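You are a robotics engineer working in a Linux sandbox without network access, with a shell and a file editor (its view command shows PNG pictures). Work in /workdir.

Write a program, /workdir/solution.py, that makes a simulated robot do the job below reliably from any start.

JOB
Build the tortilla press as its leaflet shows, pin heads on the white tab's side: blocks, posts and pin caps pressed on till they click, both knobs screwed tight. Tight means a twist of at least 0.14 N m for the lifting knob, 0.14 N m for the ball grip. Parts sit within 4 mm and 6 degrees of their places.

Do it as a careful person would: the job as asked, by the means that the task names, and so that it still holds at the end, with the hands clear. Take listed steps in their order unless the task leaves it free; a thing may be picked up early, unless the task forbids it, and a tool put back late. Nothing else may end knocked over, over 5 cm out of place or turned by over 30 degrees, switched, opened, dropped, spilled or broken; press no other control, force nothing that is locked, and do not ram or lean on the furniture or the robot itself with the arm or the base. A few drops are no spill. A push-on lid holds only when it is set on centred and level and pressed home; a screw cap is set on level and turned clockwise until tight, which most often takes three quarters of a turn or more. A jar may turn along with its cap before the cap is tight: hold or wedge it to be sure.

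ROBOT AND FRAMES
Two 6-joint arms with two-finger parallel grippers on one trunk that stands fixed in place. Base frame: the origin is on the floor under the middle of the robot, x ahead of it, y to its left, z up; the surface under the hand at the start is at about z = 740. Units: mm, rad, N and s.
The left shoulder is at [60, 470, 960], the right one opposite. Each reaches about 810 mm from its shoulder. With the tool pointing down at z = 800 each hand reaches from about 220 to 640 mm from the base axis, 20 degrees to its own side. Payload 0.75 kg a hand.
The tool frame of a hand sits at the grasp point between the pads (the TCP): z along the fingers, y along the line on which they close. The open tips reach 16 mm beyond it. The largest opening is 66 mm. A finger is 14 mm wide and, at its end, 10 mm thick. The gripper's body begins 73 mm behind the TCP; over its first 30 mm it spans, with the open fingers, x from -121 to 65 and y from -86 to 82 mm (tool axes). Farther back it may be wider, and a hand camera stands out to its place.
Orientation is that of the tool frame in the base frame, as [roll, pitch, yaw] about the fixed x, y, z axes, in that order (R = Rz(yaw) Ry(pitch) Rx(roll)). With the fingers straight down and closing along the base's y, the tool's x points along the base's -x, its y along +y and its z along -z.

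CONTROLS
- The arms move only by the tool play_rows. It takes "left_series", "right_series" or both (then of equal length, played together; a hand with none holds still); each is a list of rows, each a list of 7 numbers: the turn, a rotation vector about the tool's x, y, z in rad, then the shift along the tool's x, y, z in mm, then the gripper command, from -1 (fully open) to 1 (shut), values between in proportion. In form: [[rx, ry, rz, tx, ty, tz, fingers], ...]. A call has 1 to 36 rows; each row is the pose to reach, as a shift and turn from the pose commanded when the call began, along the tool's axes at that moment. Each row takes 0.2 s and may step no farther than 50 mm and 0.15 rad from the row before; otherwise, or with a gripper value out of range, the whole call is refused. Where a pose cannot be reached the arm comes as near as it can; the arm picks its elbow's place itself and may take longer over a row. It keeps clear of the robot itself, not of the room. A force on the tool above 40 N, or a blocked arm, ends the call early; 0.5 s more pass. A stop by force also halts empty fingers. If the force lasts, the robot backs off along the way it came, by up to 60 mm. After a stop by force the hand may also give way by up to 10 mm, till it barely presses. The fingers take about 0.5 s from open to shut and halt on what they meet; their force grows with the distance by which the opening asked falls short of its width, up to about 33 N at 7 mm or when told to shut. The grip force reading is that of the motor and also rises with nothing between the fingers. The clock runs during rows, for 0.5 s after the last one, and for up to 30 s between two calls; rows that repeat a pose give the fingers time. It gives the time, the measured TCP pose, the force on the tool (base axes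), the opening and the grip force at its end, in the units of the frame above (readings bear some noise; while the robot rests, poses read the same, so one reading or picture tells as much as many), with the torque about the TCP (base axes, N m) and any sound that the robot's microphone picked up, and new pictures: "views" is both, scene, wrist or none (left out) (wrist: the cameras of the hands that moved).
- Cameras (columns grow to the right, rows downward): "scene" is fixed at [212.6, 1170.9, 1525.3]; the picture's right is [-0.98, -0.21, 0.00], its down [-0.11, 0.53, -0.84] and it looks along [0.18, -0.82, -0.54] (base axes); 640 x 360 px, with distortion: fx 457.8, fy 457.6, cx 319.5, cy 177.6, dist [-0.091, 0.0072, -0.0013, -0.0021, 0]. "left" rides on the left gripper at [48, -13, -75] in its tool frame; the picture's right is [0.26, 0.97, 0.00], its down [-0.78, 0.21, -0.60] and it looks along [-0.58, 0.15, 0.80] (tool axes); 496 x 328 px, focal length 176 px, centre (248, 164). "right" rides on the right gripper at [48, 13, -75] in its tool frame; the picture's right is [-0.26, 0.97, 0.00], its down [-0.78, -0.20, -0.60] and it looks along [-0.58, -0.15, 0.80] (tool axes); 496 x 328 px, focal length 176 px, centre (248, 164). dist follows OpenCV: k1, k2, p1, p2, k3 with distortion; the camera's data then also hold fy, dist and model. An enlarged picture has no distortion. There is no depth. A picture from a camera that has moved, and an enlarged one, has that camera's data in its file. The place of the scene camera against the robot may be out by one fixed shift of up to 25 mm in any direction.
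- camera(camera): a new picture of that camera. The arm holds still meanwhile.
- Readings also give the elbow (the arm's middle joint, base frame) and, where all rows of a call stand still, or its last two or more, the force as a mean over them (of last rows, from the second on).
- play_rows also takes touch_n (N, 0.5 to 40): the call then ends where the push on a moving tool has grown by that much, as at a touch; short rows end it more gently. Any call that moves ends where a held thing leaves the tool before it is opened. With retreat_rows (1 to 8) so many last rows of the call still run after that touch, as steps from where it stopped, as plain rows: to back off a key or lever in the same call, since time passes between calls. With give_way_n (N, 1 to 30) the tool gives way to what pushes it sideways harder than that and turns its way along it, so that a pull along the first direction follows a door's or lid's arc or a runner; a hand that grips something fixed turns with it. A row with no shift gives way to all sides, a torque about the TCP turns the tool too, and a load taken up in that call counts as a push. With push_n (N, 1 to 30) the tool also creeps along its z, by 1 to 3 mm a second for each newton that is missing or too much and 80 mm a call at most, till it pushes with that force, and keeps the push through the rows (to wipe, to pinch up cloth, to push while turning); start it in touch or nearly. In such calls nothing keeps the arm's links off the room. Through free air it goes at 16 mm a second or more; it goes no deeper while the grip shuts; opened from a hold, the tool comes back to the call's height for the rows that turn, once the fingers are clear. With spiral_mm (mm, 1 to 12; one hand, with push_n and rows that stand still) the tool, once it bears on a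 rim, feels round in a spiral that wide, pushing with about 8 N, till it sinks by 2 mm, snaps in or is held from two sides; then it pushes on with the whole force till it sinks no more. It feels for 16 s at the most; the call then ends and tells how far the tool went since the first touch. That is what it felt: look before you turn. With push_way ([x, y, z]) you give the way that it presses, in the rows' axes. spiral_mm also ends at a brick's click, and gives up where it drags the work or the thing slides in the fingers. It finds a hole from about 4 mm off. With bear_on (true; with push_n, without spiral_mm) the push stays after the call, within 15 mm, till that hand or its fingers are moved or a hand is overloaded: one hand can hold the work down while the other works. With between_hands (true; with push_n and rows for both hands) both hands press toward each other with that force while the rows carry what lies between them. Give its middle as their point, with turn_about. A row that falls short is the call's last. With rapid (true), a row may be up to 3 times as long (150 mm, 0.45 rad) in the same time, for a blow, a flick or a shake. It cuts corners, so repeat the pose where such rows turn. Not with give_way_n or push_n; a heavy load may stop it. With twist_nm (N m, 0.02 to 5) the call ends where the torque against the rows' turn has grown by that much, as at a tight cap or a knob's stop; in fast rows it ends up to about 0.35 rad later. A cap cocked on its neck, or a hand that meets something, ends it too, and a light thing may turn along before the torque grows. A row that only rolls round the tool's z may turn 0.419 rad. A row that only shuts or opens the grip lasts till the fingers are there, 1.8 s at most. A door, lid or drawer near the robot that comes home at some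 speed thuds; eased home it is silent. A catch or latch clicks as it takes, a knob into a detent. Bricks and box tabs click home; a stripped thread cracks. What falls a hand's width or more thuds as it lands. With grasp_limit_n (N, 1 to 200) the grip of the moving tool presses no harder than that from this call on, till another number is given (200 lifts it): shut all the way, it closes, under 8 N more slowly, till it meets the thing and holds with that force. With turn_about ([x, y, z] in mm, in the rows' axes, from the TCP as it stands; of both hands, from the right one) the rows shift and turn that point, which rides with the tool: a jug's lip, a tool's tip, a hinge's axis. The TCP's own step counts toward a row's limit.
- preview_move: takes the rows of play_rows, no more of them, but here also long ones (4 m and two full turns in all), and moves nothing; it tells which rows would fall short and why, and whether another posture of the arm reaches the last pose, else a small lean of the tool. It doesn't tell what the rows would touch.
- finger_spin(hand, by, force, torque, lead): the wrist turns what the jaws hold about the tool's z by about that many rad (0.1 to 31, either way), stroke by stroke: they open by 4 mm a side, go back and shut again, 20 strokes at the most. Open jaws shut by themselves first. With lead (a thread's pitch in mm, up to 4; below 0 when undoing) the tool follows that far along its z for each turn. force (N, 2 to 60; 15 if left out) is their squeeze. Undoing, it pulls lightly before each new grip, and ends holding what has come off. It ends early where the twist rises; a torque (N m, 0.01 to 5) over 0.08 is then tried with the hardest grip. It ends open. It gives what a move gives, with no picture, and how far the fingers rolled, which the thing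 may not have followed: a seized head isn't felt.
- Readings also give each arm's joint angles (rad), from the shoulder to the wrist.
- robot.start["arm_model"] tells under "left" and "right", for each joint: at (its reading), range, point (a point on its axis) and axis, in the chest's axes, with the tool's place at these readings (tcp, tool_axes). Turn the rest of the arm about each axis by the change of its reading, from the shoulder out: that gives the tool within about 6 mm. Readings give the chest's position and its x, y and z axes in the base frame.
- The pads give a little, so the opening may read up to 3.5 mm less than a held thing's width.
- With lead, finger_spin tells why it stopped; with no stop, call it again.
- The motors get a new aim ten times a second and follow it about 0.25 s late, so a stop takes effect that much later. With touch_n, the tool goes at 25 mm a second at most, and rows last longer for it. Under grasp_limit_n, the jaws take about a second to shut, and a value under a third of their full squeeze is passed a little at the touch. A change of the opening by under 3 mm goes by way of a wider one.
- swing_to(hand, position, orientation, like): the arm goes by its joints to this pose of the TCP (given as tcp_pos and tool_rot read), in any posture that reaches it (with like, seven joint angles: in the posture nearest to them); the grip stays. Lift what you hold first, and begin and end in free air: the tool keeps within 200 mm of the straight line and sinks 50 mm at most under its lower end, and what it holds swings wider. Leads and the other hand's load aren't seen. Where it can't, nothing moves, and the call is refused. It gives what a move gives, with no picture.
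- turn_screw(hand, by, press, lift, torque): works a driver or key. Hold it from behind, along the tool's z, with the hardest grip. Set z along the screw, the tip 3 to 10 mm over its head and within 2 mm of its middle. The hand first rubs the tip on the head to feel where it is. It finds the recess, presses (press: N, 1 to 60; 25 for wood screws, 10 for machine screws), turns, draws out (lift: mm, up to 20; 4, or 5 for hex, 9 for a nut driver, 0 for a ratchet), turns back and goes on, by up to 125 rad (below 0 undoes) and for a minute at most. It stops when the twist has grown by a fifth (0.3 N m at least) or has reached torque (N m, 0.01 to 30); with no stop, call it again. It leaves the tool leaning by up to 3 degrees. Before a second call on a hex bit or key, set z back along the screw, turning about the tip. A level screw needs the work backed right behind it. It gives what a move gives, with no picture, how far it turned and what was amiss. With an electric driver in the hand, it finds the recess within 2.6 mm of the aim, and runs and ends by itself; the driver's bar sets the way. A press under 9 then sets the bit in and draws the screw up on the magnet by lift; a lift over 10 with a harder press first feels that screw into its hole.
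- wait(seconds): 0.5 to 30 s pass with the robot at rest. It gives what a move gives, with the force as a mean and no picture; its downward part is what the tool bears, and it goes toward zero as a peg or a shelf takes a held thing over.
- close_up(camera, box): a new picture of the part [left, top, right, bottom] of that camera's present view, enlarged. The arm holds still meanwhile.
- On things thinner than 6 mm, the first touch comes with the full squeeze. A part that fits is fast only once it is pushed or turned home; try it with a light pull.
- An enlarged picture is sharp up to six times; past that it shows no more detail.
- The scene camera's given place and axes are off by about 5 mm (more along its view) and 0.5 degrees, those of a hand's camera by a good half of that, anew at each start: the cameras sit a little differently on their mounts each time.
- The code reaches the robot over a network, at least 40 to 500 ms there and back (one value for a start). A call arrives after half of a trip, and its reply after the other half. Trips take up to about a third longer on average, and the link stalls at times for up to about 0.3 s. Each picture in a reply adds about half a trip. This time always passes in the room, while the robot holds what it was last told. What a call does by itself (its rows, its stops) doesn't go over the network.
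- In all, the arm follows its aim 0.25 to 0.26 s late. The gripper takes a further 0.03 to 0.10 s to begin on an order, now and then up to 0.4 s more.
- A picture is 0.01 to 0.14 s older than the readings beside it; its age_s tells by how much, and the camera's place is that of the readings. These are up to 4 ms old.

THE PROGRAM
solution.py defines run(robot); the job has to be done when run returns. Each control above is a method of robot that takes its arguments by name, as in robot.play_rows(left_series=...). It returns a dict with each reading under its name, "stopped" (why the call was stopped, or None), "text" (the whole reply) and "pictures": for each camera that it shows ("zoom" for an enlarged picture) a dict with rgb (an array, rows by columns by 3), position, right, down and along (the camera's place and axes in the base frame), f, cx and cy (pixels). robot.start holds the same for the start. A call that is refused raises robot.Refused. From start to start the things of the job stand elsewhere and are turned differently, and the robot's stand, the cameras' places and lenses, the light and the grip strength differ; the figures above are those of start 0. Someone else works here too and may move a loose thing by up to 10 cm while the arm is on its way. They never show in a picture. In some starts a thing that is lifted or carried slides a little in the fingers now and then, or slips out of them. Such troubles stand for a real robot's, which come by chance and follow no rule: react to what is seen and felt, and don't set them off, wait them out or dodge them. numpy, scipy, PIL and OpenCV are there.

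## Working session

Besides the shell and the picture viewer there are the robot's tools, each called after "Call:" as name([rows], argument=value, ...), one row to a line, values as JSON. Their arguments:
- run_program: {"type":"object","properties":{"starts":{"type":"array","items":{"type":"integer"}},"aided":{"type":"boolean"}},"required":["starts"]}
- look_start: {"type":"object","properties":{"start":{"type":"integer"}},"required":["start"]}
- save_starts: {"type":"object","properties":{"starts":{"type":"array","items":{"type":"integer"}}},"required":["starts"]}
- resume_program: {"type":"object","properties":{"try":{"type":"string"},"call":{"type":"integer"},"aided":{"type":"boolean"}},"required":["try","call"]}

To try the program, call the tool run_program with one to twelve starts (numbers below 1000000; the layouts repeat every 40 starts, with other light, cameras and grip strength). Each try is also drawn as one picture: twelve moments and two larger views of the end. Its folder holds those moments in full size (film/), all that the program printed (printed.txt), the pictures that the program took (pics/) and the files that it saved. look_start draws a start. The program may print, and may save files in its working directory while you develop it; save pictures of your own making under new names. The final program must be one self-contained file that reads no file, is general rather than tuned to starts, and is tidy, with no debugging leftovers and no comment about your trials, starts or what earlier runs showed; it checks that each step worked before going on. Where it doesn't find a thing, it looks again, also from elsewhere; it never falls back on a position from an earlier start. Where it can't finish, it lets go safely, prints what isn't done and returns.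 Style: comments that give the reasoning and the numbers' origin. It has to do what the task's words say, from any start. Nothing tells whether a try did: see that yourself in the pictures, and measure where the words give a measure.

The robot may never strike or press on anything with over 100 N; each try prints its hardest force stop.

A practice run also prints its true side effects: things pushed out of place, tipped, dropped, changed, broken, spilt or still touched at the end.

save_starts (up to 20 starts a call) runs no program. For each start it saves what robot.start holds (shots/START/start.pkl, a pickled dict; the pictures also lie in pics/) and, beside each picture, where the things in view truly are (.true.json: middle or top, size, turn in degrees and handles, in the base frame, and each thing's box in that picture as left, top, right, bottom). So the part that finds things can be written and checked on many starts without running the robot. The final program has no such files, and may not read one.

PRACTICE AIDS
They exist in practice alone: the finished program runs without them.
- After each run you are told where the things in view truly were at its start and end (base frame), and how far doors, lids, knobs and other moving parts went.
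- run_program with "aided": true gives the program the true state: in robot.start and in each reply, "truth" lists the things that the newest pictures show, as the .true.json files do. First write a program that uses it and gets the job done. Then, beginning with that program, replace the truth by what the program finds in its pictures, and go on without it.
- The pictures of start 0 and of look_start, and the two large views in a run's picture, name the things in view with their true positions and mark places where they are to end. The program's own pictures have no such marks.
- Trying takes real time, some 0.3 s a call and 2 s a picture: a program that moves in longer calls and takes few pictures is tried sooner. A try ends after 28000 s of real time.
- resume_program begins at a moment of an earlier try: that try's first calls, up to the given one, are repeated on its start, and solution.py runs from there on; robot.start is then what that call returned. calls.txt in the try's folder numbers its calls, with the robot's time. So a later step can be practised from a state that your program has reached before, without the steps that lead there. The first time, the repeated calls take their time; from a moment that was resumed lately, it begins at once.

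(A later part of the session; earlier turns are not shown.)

View /workdir/v/m.png

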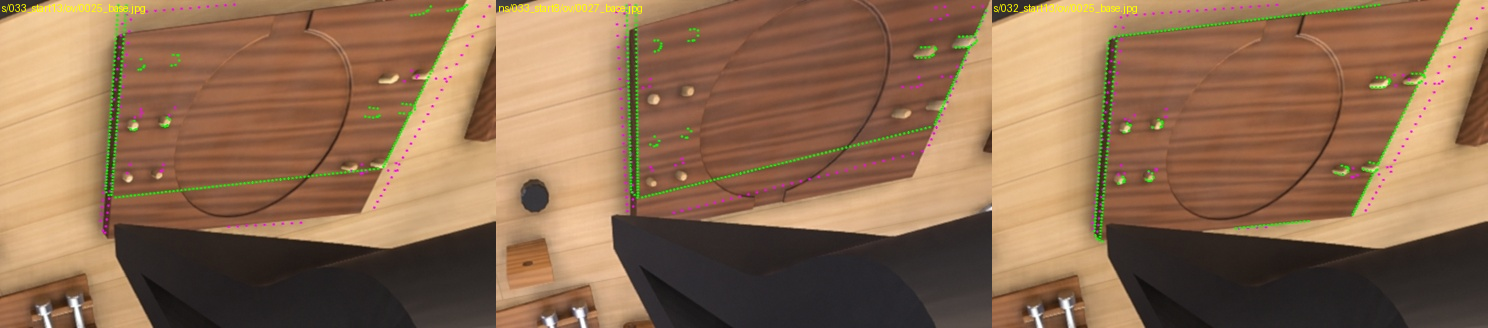

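```bash
cd /workdir; sed -n 1,212p src/a_geom.py
```

```text
import collections
import contextlib
import copy
import functools
import itertools

import cv2
import numpy as np
from scipy.spatial import ConvexHull

# ----------------------------------------------------------------------------------------------
# Poses: 4 x 4 matrices, in mm and rad
# ----------------------------------------------------------------------------------------------
X, Y, Z = np.eye(3)
DEG = np.pi / 180


def unit(v):
    v = np.asarray(v, float)
    return v / np.maximum(np.linalg.norm(v, axis=-1, keepdims=True), 1e-12)


def rot(vector):
    return cv2.Rodrigues(np.asarray(vector, float))[0]


def rotvec(R):
    w = np.array([R[2, 1] - R[1, 2], R[0, 2] - R[2, 0], R[1, 0] - R[0, 1]]) / 2
    sin, cos = np.linalg.norm(w), (np.trace(R[:3, :3]) - 1) / 2
    if cos < -0.99:
        return cv2.Rodrigues(np.ascontiguousarray(R[:3, :3]))[0].ravel()
    return w * (np.arctan2(sin, cos) / sin if sin > 1e-9 else 1.0)


def frame(R=None, p=(0, 0, 0)):
    T = np.eye(4)
    if R is not None:
        T[:3, :3] = R
    T[:3, 3] = p
    return T


def shift(x=0.0, y=0.0, z=0.0):
    return frame(None, (x, y, z))


def turn(vector):
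    return frame(rot(vector))


def inv(T):
    return frame(T[:3, :3].T, -T[:3, :3].T @ T[:3, 3])


def apply(T, points):
    return np.asarray(points, float) @ T[:3, :3].T + T[:3, 3]


def moved(T, vector):
    """T shifted along the axes of the frame that it is given in."""
    return frame(T[:3, :3], T[:3, 3] + vector)


def square(R):
    u, _, vt = np.linalg.svd(np.asarray(R, float))
    return u @ vt


def between(A, B, share):
    return frame(A[:3, :3] @ rot(share * rotvec(A[:3, :3].T @ B[:3, :3])),
                 A[:3, 3] + share * (B[:3, 3] - A[:3, 3]))


def difference(A, B):
    """Shift and turn that take A to B, along the outer axes."""
    return np.r_[B[:3, 3] - A[:3, 3], rotvec(B[:3, :3] @ A[:3, :3].T)]


def wrap(angle, period=2 * np.pi):
    return (angle + period / 2) % period - period / 2


def yaw_of(T):
    return np.arctan2(T[1, 0] - T[0, 1], T[0, 0] + T[1, 1])


# ----------------------------------------------------------------------------------------------
# Shapes: unions of convex pieces, with extra lines for holes and recesses
# ----------------------------------------------------------------------------------------------
class Piece:
    """The convex hull of some corners, grown by a radius that rounds its edges."""

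    def __init__(self, corners, radius=0.0, colour=None, creases=True):
        corners = np.asarray(corners, float)
        hull = ConvexHull(corners)
        normals = hull.equations[:, :3]
        edges = []
        for face, (triangle, neighbours) in enumerate(zip(hull.simplices, hull.neighbors)):
            for k, other in enumerate(neighbours):
                if other > face and normals[face] @ normals[other] < 0.99999:
                    edges.append((triangle[k - 1], triangle[k - 2], face, other))
        a, b, first, second = np.array(edges).T
        self.corners, self.radius, self.colour, self.creases = corners[hull.vertices], radius, colour, creases
        self.starts, self.ends = corners[a], corners[b]
        self.first, self.second = normals[first], normals[second]
        self.sharp = creases & (np.sum(self.first * self.second, 1) < 0.5)
        planes = np.unique(hull.equations.round(5) + 0.0, axis=0)
        self.normals, self.offsets = planes[:, :3], radius - planes[:, 3]
        self.low, self.high = corners.min(0) - radius, corners.max(0) + radius
        self.middle = (self.low + self.high) / 2
        self.reach = np.linalg.norm(corners - self.middle, axis=1).max() + radius

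    def distance(self, points):
        """Distance outside the piece (a lower bound beside its edges), negative inside."""
        return (points @ self.normals.T - self.offsets).max(-1)

    def hides(self, points, eye, grow):
        """Whether the line of sight from each point to the eye runs through the piece."""
        room = self.offsets + grow - points @ self.normals.T
        rate = (eye - points) @ self.normals.T
        with np.errstate(divide="ignore", invalid="ignore"):
            at = room / rate
        enters = np.where(rate < 0, at, 0).max(1).clip(0)
        leaves = np.where(rate >= 0, at, 1).min(1).clip(None, 1)
        return enters < leaves


def box(x, y, z, radius=0.0, colour=None, creases=True):
    spans = [(low + radius, high - radius) for low, high in (x, y, z)]
    return Piece(list(itertools.product(*spans)), radius, colour, creases)


def ring(radius, count=32, first=0.0, last=2 * np.pi):
    angles = np.linspace(first, last, count + 1)
    return radius * np.c_[np.cos(angles), np.sin(angles), np.zeros(count + 1)]


def lathe(profile, place=np.eye(4), colour=None, sides=24, radius=0.0, creases=True):
    """A body of revolution about the z of place, from (radius, z) pairs."""
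    # 1.006: a polygon of 24 sides is on average that much narrower than its circle.
    corners = np.vstack([ring(1.006 * r, sides)[:-1] + z * Z for r, z in profile])
    return Piece(apply(place, corners), radius, colour, creases)


class Shape:
    def __init__(self, pieces, lines=(), margin=-0.3, true_from=-np.inf):
        """lines: (points of a polyline, normal of the face that it is drawn on).
        margin: how far round itself it spoils the edges of things behind it.
        true_from: the z from which on its edges are those of the real thing."""
        self.pieces, self.lines, self.margin, self.true_from = list(pieces), list(lines), margin, true_from
        self.corners = np.vstack([piece.corners for piece in self.pieces])
        self.middle = (self.corners.min(0) + self.corners.max(0)) / 2
        self.reach = np.linalg.norm(self.corners - self.middle, axis=1).max()

    def joined(self, other, pose):
        """This shape with another one fixed to it."""
        pieces = [Piece(apply(pose, piece.corners), piece.radius, piece.colour, piece.creases) for piece in other.pieces]
        lines = [(apply(pose, points), pose[:3, :3] @ normal) for points, normal in other.lines]
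        return Shape(self.pieces + pieces, self.lines + lines)

    def distance(self, points, enough=40.0):
        """The least distance of some points from the shape, or enough."""
        for piece in self.pieces:
            near = ((points > piece.low - enough) & (points < piece.high + enough)).all(1)
            if near.any():
                enough = min(enough, piece.distance(points[near]).min())
        return enough

    def skin(self):
        """Points along all edges, for checks of clearance; closer together on small pieces."""
        points = []
        for piece in self.pieces:
            for start, end in zip(piece.starts, piece.ends):
                count = int(np.linalg.norm(end - start) / np.clip(piece.reach / 8, 5, 12)) + 2
                points.append(np.linspace(start, end, count))
        points = np.vstack(points)
        return points[np.unique(np.round(points / 2.5), axis=0, return_index=True)[1]]

    def hides(self, points, eye, owners=-1):
        """Which points the shape hides from an eye. No piece hides the points that it owns."""
        hidden = np.zeros(len(points), bool)
        ways = unit(points - eye)
        for index, piece in enumerate(self.pieces):
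            near = np.linalg.norm(np.cross(ways, piece.middle - eye), axis=1) < piece.reach + self.margin + 1
            near &= ~hidden & (owners != index)
            if near.any():
                hidden[near] = piece.hides(points[near], eye, self.margin)
        return hidden

    def edges(self, eye):
        """The edges that face an eye: starts, ends, the way out of the outline (0 for an inner
        edge) and the index of the piece (-1 for a drawn line)."""
        found = []
        for index, piece in enumerate(self.pieces):
            sight = eye - piece.starts
            a, b = np.sum(piece.first * sight, 1), np.sum(piece.second * sight, 1)
            outline = (a > 0) != (b > 0)
            # An inner edge beside a face seen at a grazing angle merges with the outline.
            inner = piece.sharp & (np.minimum(a, b) > 0.1 * np.linalg.norm(sight, axis=1))
            take = outline | inner
            starts, ends = piece.starts[take], piece.ends[take]
            mean = unit(piece.first[take] + piece.second[take])
            out = unit(np.cross(ends - starts, sight[take]))
            out *= np.where(np.sum(out * mean, 1) < 0, -1, 1)[:, None] * outline[take, None]
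            lift = piece.radius * np.where(outline[take, None], out, mean)
            found.append((starts + lift, ends + lift, out, np.full(len(out), index)))
        for points, normal in self.lines:
            if unit(eye - points[0]) @ normal > 0.15:
                count = len(points) - 1
                found.append((points[:-1], points[1:], np.zeros((count, 3)), np.full(count, -1)))
        return [np.concatenate(column) for column in zip(*found)]
```

```bash
cd /workdir; cat src/h_skills.py
```

```text
# ----------------------------------------------------------------------------------------------
# Handling the parts
# ----------------------------------------------------------------------------------------------
TWIST = 0.26     # 0.14 N m is asked for; the reading includes up to 0.07 N m of the wrist's friction
SQUEEZE = 10.0   # in N, on the press while it is slid
DRAG = 6.0       # in N: it slides under about that much; its feet stand 110 mm from its middle


class Fitting:
    """A held part on its way into a seat on a host. It meets the host lead_in mm before it is home,
    with its nose (a point of its own). inward is the way in, in the seat's axes."""

    def __init__(self, arm, host, seat, lead_in, nose=(0, 0, 0), inward=-Z):
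        self.arm, self.part, self.host, self.seat = arm, arm.held, host, seat
        self.lead_in, self.own_nose, self.inward, self.aside = lead_in, np.array(nose, float), inward, np.zeros(2)
        arm.fitting = self

    @property
    def way(self):
        return (self.host.pose @ self.seat)[:3, :3] @ self.inward

    @property
    def nose(self):
        return apply(self.part.place.value, self.own_nose)

    def tool(self, short):
        return self.host.pose @ self.seat @ shift(*(np.r_[self.aside, 0] - short * self.inward)) @ inv(self.part.place.value)

    def miss(self):
        return apply(inv(self.host.pose @ self.seat) @ self.part.pose, self.own_nose) - self.own_nose

    def short(self):
        return -self.miss() @ self.inward


def lay(part, pose):
    """The plate, the lever or the disc lies level in its seat, within some mm of a pose on the press."""
    seat = HINGED[part.kind].seat if part.kind in HINGED else DISC_SEAT
    off = inv(seat) @ pose
    part.place.reset(seat @ frame(rot(yaw_of(off) * Z), (*off[:2, 3], 0)), spread_of([2, 2, 0.2], [0.1, 0.1, 1.5]))


def shake(part):
    """The plate or the lever may have swung round its hole."""
    part.place.loosen(carried(spread_of([1, 0.7, 0], [0, 0, 2.5]), shift(*-HINGED[part.kind].hole)))


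class Hands:
    def __init__(self, world):
        self.world, self.planner = world, Planner(world)

    def go(self, arm, goal, alone=True):
        if alone:
            self.world.park(self.world.other(arm))
        self.world.travel(arm, goal)

    def rise(self, arm, height=50):
        arm.glide(arm.raised(arm.pose, arm.pose[2, 3] + height))

    def spot(self, arm, part):
        for shifts, degrees in ((0, 0), (3, 3)):
            part.loosen([shifts, shifts, 0], [0, 0, degrees])
            if self.world.see(arm, part):
                return
        raise Trouble(f"the {part.kind} is not where it was", lost=part)

    # Taking and leaving
    def come_down(self, arm, guide, tool, opening, width):
        """Brings the open fingers down round something of a width. The tool's pose is given in the
        frame of a thing that the camera goes by."""
        def above(lift):
            return moved(guide.pose @ tool, lift * Z)

        look = self.see_work if guide.kind == "base" else self.spot
        arm.opening = opening
        self.go(arm, above(55))
        if guide.holder:
            self.see_work(arm, guide.holder)
        look(arm, guide)
        # The fingertips wait above all that they might brush while the hand is lined up.
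        narrow, obstacles = hand(round(max(width - 12, 0))), self.world.obstacles()
        clear = next((lift for lift in range(15, 55, 4) if gap_between(narrow, above(lift), obstacles, 5) >= 5), 55)
        arm.close_in(above(clear), -Z, 3.0)
        look(arm, guide)
        arm.close_in(above(clear), -Z, 1.2)
        arm.glide(above(0))

    def straddle(self, part, take):
        """Gives the tool's pose in the part's frame."""
        hold = inv(part.pose) @ take.pose @ take.grip.pose
        self.come_down(take.arm, part, hold, take.grip.opening, take.grip.width)
        return hold

    def grasp(self, part, take):
        """Shuts the fingers on a part where it stands."""
        arm, grip, hold = take.arm, take.grip, self.straddle(part, take)
        arm.set_fingers(0, grasp_limit_n=200)
        if not -4.5 < arm.gap - grip.width < 2:
            raise Trouble(f"the fingers missed the {part.kind}", lost=part)
        arm.held, arm.hold, arm.taken_from = part, hold @ inv(grip.pose) @ grip.square.pose, part.holder
        part.ride_on(arm)
        if grip is not grip.square:
            part.place.reset(inv(arm.hold), carried(spread_of(2, 2), inv(arm.hold @ shift(z=PINCH))))
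        # The pads centre the part and square it to their faces.
        at_pads = arm.hold @ shift(z=PINCH)
        part.place.loosen(carried(spread_of([0.7, 3, 0.5], [5, 2, 8]), inv(at_pads)))
        pose, rates = part.place.value @ at_pads, carry(at_pads) @ part.place.rates
        self.world.belief.observe(rates[[1, 3, 5]], own_difference(pose, shift(z=PINCH))[[1, 3, 5]], [0.3, 0.8 * DEG, 0.8 * DEG])

    def pick(self, part, take):
        self.grasp(part, take)
        take.arm.load, take.arm.fitting = part, None
        self.rise(take.arm, 30)
        self.check_load(take.arm)

    def see_load(self, arm):
        """Parts slide along the pads and swing between them, now and then by much."""
        world, part, pads = self.world, arm.held, shift(z=PINCH)

        def slack(shifts, degrees):
            spread = carried(spread_of([shifts, 0.1, shifts], [0.2, degrees, 0.2]), inv(pads) @ part.place.value)
            # The lever is carried level, so it doesn't slide lengthwise, and its ends hardly show.
            scale = np.r_[0.1 if part.kind == "lever" else 1, np.ones(5)]
            return spread * np.outer(scale, scale)

        if part.kind == "ball" and arm.fitting:
            part.place.loosen(carried(spread_of(0, [6, 6, 0]), shift(z=-BALL)))
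        for shifts, degrees in ((0.5, 1.5), (4, 10)):
            part.place.loosen(slack(shifts, degrees))
            if world.see(arm, part):
                return True
        down = -arm.pose[2, :3] * [1, 0, 1]
        places = [shift(*drop * down) @ pads @ turn(degrees * DEG * Y) @ inv(pads) @ inv(arm.hold)
                  for drop in (0, 10, 22) for degrees in (0, 25, -25, 55, -55, 85, -85)]
        picture = arm.shoot(np.vstack([apply(arm.pose @ place, part.shape.corners) for place in places]), 5)
        guesses = [(arm.pose @ place, slack(4, 10) + spread_of(0.5, 0.3)) for place in places]
        _, fit = world.best_of(arm, part, part.shape, picture, guesses)
        if fit.support < least_support(part):
            return False
        part.place.reset(arm.mount.value @ fit.pose, spread_of(1, 2))
        return world.see(arm, part)

    def check_load(self, arm):
        if not self.see_load(arm):
            raise Trouble(f"the {arm.held.kind} can't be seen in the fingers")
        slip = own_difference(shift(z=PINCH), arm.held.place.value @ arm.hold @ shift(z=PINCH))
        if np.linalg.norm(slip[:3]) > 9 or np.linalg.norm(slip[3:5]) > 15 * DEG:
            raise Trouble(f"the {arm.held.kind} has slid in the fingers")

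    def let_go(self, arm, holder=None, room=8):
        arm.held.ride_on(holder)
        arm.held = arm.load = None
        arm.set_fingers(arm.gap + room)

    def fetch(self, part, host, puts):
        """Gets a part into a hand that can do one of these puts. Gives the hand, and the seat on
        the host as the part is turned."""
        seats = [inv(host.pose) @ put.pose for put in puts]
        for stops in range(6):
            cost, take, put, direct = self.planner.plan(part, puts, RELAY * (1 + stops))
            if np.isinf(cost):
                raise Trouble(f"no hand can take the {part.kind} to its place")
            alike = inv(take.pose) @ part.pose
            self.pick(part, take)
            if direct:
                return take.arm, seats[puts.index(put)] @ alike
            self.set_down(take.arm, put.pose @ alike)
        raise Trouble(f"the {part.kind} didn't get to the right hand")

    def set_down(self, arm, goal):
        part, planned = arm.load, arm.load.place.value

        def tool(above):
            return moved(goal, above * Z) @ inv(part.place.value)

        self.go(arm, tool(25))
        self.see_load(arm)
        if np.linalg.norm(own_difference(inv(planned), inv(part.place.value)) * [1, 1, 1, 40, 40, 40]) > 10:
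            raise Trouble(f"the {part.kind} has slid in the fingers")
        arm.close_in(tool(8), -Z, 3.0)
        arm.glide(tool(-1), 25)
        self.let_go(arm, room=12)
        self.rise(arm, 55)
        part.place.reset(moved(goal, (part.pose - goal)[:3, 3] * [1, 1, 0]), 0 * np.eye(6))
        part.loosen([4, 4, 1], [1, 1, 4])
        self.spot(arm, part)

    def move_aside(self, part, shun):
        take = cheapest(self.planner.takes(part))
        if take.arm is None:
            raise Trouble(f"no hand can take the {part.kind} out of the way")
        self.pick(part, take)
        self.set_down(take.arm, self.planner.aside(take.arm, shun))

    def withdraw(self, arm):
        """After some trouble: takes a load back out of its seat, lets go of anything else, and rises."""
        fitting = arm.fitting
        if arm.load:
            if fitting and np.linalg.norm(fitting.miss()) < fitting.lead_in + 10:
                arm.glide(moved(arm.pose, min(fitting.short() - fitting.lead_in - 10, 0) * fitting.way), 30)
        elif arm.held:
            self.let_go(arm, arm.taken_from)
        elif arm.opening < arm.gap - EMPTY:
            arm.set_fingers(arm.gap + 8)
        arm.fitting = None
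        if arm.pose[2, 3] < TABLE + 150:
            self.rise(arm, 25 if arm.load else 60)

    # Fitting
    def see_work(self, arm, host, touched=False):
        """The press slides under 3 N, so after a touch it may stand anywhere near its old place."""
        if host.holder:
            self.see_work(arm, host.holder, touched)
        for shifts, degrees in ((1.5, 0.7) if touched else (0, 0), (5, 2.5), (12, 6))[:2 if host.holder else 3]:
            host.loosen([shifts, shifts, 0], [0, 0, degrees])
            # The load may hide nearly all of it.
            if self.world.see(arm, host) or self.world.in_sight(arm, host) < 100:
                return
        raise Trouble(f"the {host.kind} is not where it was", lost=host)

    def look_at(self, fitting, touched=False):
        self.see_work(fitting.arm, fitting.host, touched)
        self.check_load(fitting.arm)

    def line_up(self, fitting, above=25):
        """Carries the load to the mouth of its seat, looking at both on the way."""
        self.go(fitting.arm, moved(fitting.tool(fitting.lead_in + 8), above * Z))
        self.look_at(fitting)
        fitting.arm.close_in(fitting.tool(fitting.lead_in + 8), fitting.way, 2.5)
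        self.look_at(fitting)

    def rub(self, fitting, shorts, sways):
        """Moves the load through some depths, swayed to the sides, so that it drops off a rim."""
        aside, path = fitting.aside, []
        for short, sway in zip(shorts, sways):
            fitting.aside = aside + sway
            path.append(fitting.arm.solve(fitting.tool(short)))
        fitting.aside = aside
        fitting.arm.follow(path + 2 * [fitting.arm.solve(fitting.tool(shorts[-1]))])

    def enter(self, fitting, depth, play=(1.2, 1.2), sway=0.0):
        """Tries the mouth till the load goes some mm in. It fits within play mm to either side of
        a place that is known to about 1 mm. Each miss makes the places round it less likely."""
        arm, start = fitting.arm, fitting.aside
        places = np.array(list(itertools.product(np.arange(-3.5, 3.6, 0.5), repeat=2)))

        def fits(place):
            return np.exp(-0.5 * (((places - place) / play) ** 2).sum(1))

        def inside():
            return fitting.short() < fitting.lead_in - depth / 2

        odds = 1 / (1 + (places ** 2).sum(1) / 3) ** 2.5
        for _ in range(12):
            fitting.aside = start + max(places, key=lambda place: odds @ fits(place))
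            arm.close_in(fitting.tool(fitting.lead_in + 3), fitting.way, 0.9, fitting.nose, tries=4)
            if sway:
                self.rub(fitting, fitting.lead_in + np.linspace(1, 1 - depth, 17), ring(sway, 16, 0, 4 * np.pi)[:, :2] * [0, 1])
            for more in (0, 1):
                arm.glide(fitting.tool(fitting.lead_in - depth - more), 20)
                if inside():
                    break
            tried = fitting.miss()[:2] - start
            self.see_work(arm, fitting.host, touched=True)
            # A pin is best seen while its tip is free.
            if fitting.part.kind not in PIN_LENGTH:
                self.check_load(arm)
            if inside():
                # It is in, so it is nearly where it belongs, whatever the pictures say.
                now = fitting.miss()[:2]
                fitting.aside = now + np.clip((fitting.aside + start + tried) / 2 - now, -1.5, 1.5)
                return
            odds *= 1 - 0.85 * fits(tried)
            arm.glide(fitting.tool(fitting.lead_in + 5))
            self.look_at(fitting)
        raise Trouble(f"the {fitting.part.kind} doesn't go in")

    def lay_down(self, fitting):
        """Lowers the plate or the lever into its seat, and inches its hole into line with the others."""
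        arm, fitting.aside = fitting.arm, np.zeros(2)
        arm.glide(fitting.tool(-1.5), 20)
        for _ in range(2):
            self.see_work(arm, fitting.host, touched=True)
            off = fitting.miss()[0]
            if abs(off) < 0.9:
                break
            arm.creep(fitting.tool(-1.5), -np.sign(off) * (fitting.host.pose @ fitting.seat)[:3, 0], fitting.nose)
        self.leave(fitting)

    def leave(self, fitting):
        self.let_go(fitting.arm, fitting.host)
        self.inspect(fitting.arm, fitting.part, fitting.part.place.value)

    def inspect(self, arm, part, pose):
        """Looks from above, past the open fingers, at a part that was left in a pose on the press."""
        lay(part, pose)
        self.rise(arm)
        arm.opening = OPEN
        self.rise(arm)
        self.see_work(arm, part.holder, touched=True)
        self.spot(arm, part)

    def centre(self, part, take, slide):
        """Brings the fingers down where they would hold the plate or the lever if it lay straight.
        Shut lightly, they swing it there. Then they slide it along the press by so many mm."""
        arm, grip, base, seat = take.arm, take.grip, part.holder, HINGED[part.kind].seat
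        along, across, _ = apply(inv(seat) @ part.place.value, grip.pose[:3, 3]) - grip.pose[:3, 3]
        self.come_down(arm, base, seat @ shift(along) @ grip.pose, min(grip.opening + 2 * abs(across), OPEN), grip.width)
        arm.set_fingers(0, grasp_limit_n=12)
        if abs(arm.gap - grip.width) > 4:
            raise Trouble(f"the fingers missed the {part.kind}", lost=part)
        if slide:
            arm.creep(moved(arm.pose, slide * base.pose[:3, 0]), np.sign(slide) * base.pose[:3, 0])
        arm.set_fingers(arm.gap + 10, grasp_limit_n=200)
        self.inspect(arm, part, seat @ shift(along + slide))

    def reach(self, prod, host, way, alone=True):
        """Brings the shut fingers to 11 mm before the place where a prod bears on a part of the
        host. Gives the poses of the tool for so many mm past that touch."""
        arm, tool = prod.arm, inv(host.pose) @ prod.pose @ prod.grip.pose

        def past(distance):
            return host.pose @ moved(tool, distance * way)

        arm.opening = 0.0
        self.go(arm, moved(past(-12), 30 * Z), alone)
        self.see_work(arm, host)
        arm.close_in(past(-12), host.pose[:3, :3] @ way, 3.0)
        self.see_work(arm, host)
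        arm.close_in(past(-11), host.pose[:3, :3] @ way, 1.5)
        return past

    def slide(self, base, prods, way):
        """Takes the press through some poses on the table, squeezed by its ends between both hands."""
        arms, tools = [prod.arm for prod in prods], [prod.grip.pose for prod in prods]
        inwards = [-np.sign(tool[0, 3]) * X for tool in tools]
        for prod, inward in zip(prods, inwards):
            self.reach(prod, base, inward, alone=prod is prods[0])

        def play(poses, pasts, squeezes, motion=np.zeros(6)):
            """Each hand leans towards the other, so that the squeeze doesn't turn the press. The arms
            give way by up to 3.5 mm for each N, so each also leans by its half of the table's drag."""
            moves, drag = {}, DRAG * motion / (np.linalg.norm(motion * [1, 1, 1, 0, 0, 110]) + 1e-9)
            force = drag[:3] @ poses[-1][:3, :3]
            torque = drag[5] * 110 ** 2 - np.cross(sum(tools)[:3, 3] / 2, force)[2]
            for arm, tool, other, inward in zip(arms, tools, tools[::-1], inwards):
                span = (other - tool)[:3, 3] * [1, 1, 0]
                half = force / 2 + np.cross(span, Z) * torque / (span @ span)
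                path = [arm.solve(pose @ moved(tool, past * inward)) for pose, past in zip(poses, pasts)]
                forces = [pose[:3, :3] @ (squeeze * unit(span) + half) for pose, squeeze in zip(poses, squeezes)]
                aims = arm.commands(path, forces)
                moves[arm] = [between(arm.command, aims[0], share) for share in (1 / 3, 2 / 3)] + aims
            self.world.link.play(moves)

        def feel():
            """The press is where the hands are. Tells by how much they are too near each other, or too far."""
            own, there = (np.array([pose[:2, 3] for pose in pair]) for pair in (tools, [arm.pose for arm in arms]))
            R = rot((np.arctan2(*(own[1] - own[0])) - np.arctan2(*(there[1] - there[0]))) * Z)
            base.place.value = frame(R, np.r_[there.mean(0) - R[:2, :2] @ own.mean(0), base.pose[2, 3]])
            return abs(np.linalg.norm(there[1] - there[0]) - np.linalg.norm(own[1] - own[0]))

        try:
            play(10 * [base.pose], (-8, -6, -4, -3, -2, -1, 0, 0, 0, 0), 5 * (0,) + (2, 4, 7, SQUEEZE, SQUEEZE))
            # The faces are where the hands have met them.
            tools = [moved(tool, inward * ((inv(base.pose) @ arm.pose - tool)[:3, 3] @ inward))
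                     for arm, tool, inward in zip(arms, tools, inwards)]
            start, lead, most = base.pose, np.zeros(3), np.array([15, 15, 8])
            for goal in way[[12, -1]]:
                # Legs of 40 mm at the most, at the hands too. The aim leads by what the press has trailed.
                motion = difference(start, goal)
                legs = int((np.linalg.norm(motion[:3]) + 130 * abs(motion[5])) / 40) + 1
                for poses in np.split(np.array([between(start, goal, share) for share in np.linspace(0, 1, 8 * legs + 1)[1:]]), legs):
                    play([slid(pose, lead) for pose in poses], 8 * [0], 8 * [SQUEEZE], motion)
                    if feel() > 12:
                        raise Trouble("the press has slipped from between the hands")
                    lead = np.clip(lead + 0.6 * difference(base.pose, poses[-1])[[0, 1, 5]] / (1, 1, DEG), -most, most)
                start = goal
        finally:
            feel()
            base.loosen([4, 4, 0], [0, 0, 2])
            tools = [inv(base.pose) @ arm.pose for arm in arms]
            play(7 * [base.pose], (0, 0, 0, -3, -7, -11, -12), (6, 3, 0, 0, 0, 0, 0))
        for arm in arms:
            self.rise(arm, 90)

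    def screw(self, part):
        """Turns a knob that stands on its stud clockwise till it is tight, stroke by stroke. Most of
        the way it runs under a light grip. But pads that go on round a knob that is down roll it out
        sideways, hard enough to tear the posts off. So the last radian goes in small steps."""
        take, half = self.planner.stroke(part)
        arm, width, thread = take.arm, take.grip.width, 2 * np.pi * THREADS[part.kind]
        hold = self.straddle(part, take)
        axis, middle, first = (part.pose @ hold)[:3, 3], arm.command, min(part.turned, thread)

        def roll(opening, squeeze, angle, step):
            """The first row lasts till the fingers are there."""
            arm.opening, start = opening, own_difference(middle, arm.command)[5]
            angles = np.linspace(start, angle, int(abs(angle - start) / step) + 2)
            arm.play([middle @ turn(a * Z) for a in (start, *angles, angle)], grasp_limit_n=squeeze)
            if not opening and abs(arm.gap - width) > 4:
                raise Trouble(f"the fingers missed the {part.kind}", lost=part)

        def tighten():
            """One stroke with the hardest grip. The twist rises by 0.1 N m in 0.15 rad once the knob is down."""
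            angle, twists = -half, [0.0]
            while angle < half:
                step = 0.03 if twists[-1] > 0.11 else 0.07
                angle, part.turned = angle + step, part.turned + step
                roll(0.0, 200, angle, 0.1)
                twists.append(arm.twist)
                # Where the pads slip before that much, a long pull at nearly as much will do.
                if sum(twists[-2:]) / 2 >= TWIST or len(twists) > 12 and min(twists[-12:]) >= TWIST - 0.05:
                    return True
            return False

        while part.turned < 2 * thread:
            # The hand sinks with the knob, and is drawn back to the axis that friction takes it from.
            sunk = (min(part.turned, thread) - first) * PITCH / (2 * np.pi)
            roll(width + 9, 200, -half, 0.4)
            middle = moved(middle, np.clip(0.5 * (axis - sunk * Z - arm.pose[:3, 3]), -1.5, 1.5))
            stroke = min(2 * half, thread - 0.9 - part.turned)
            if stroke > 0.1:
                part.turned += stroke
                roll(0.0, 240 / width, stroke - half, 0.28)
            elif tighten():
                arm.set_fingers(width + 9)
                return arm
        part.turned = thread
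        raise Trouble(f"the {part.kind} doesn't get tight")
```

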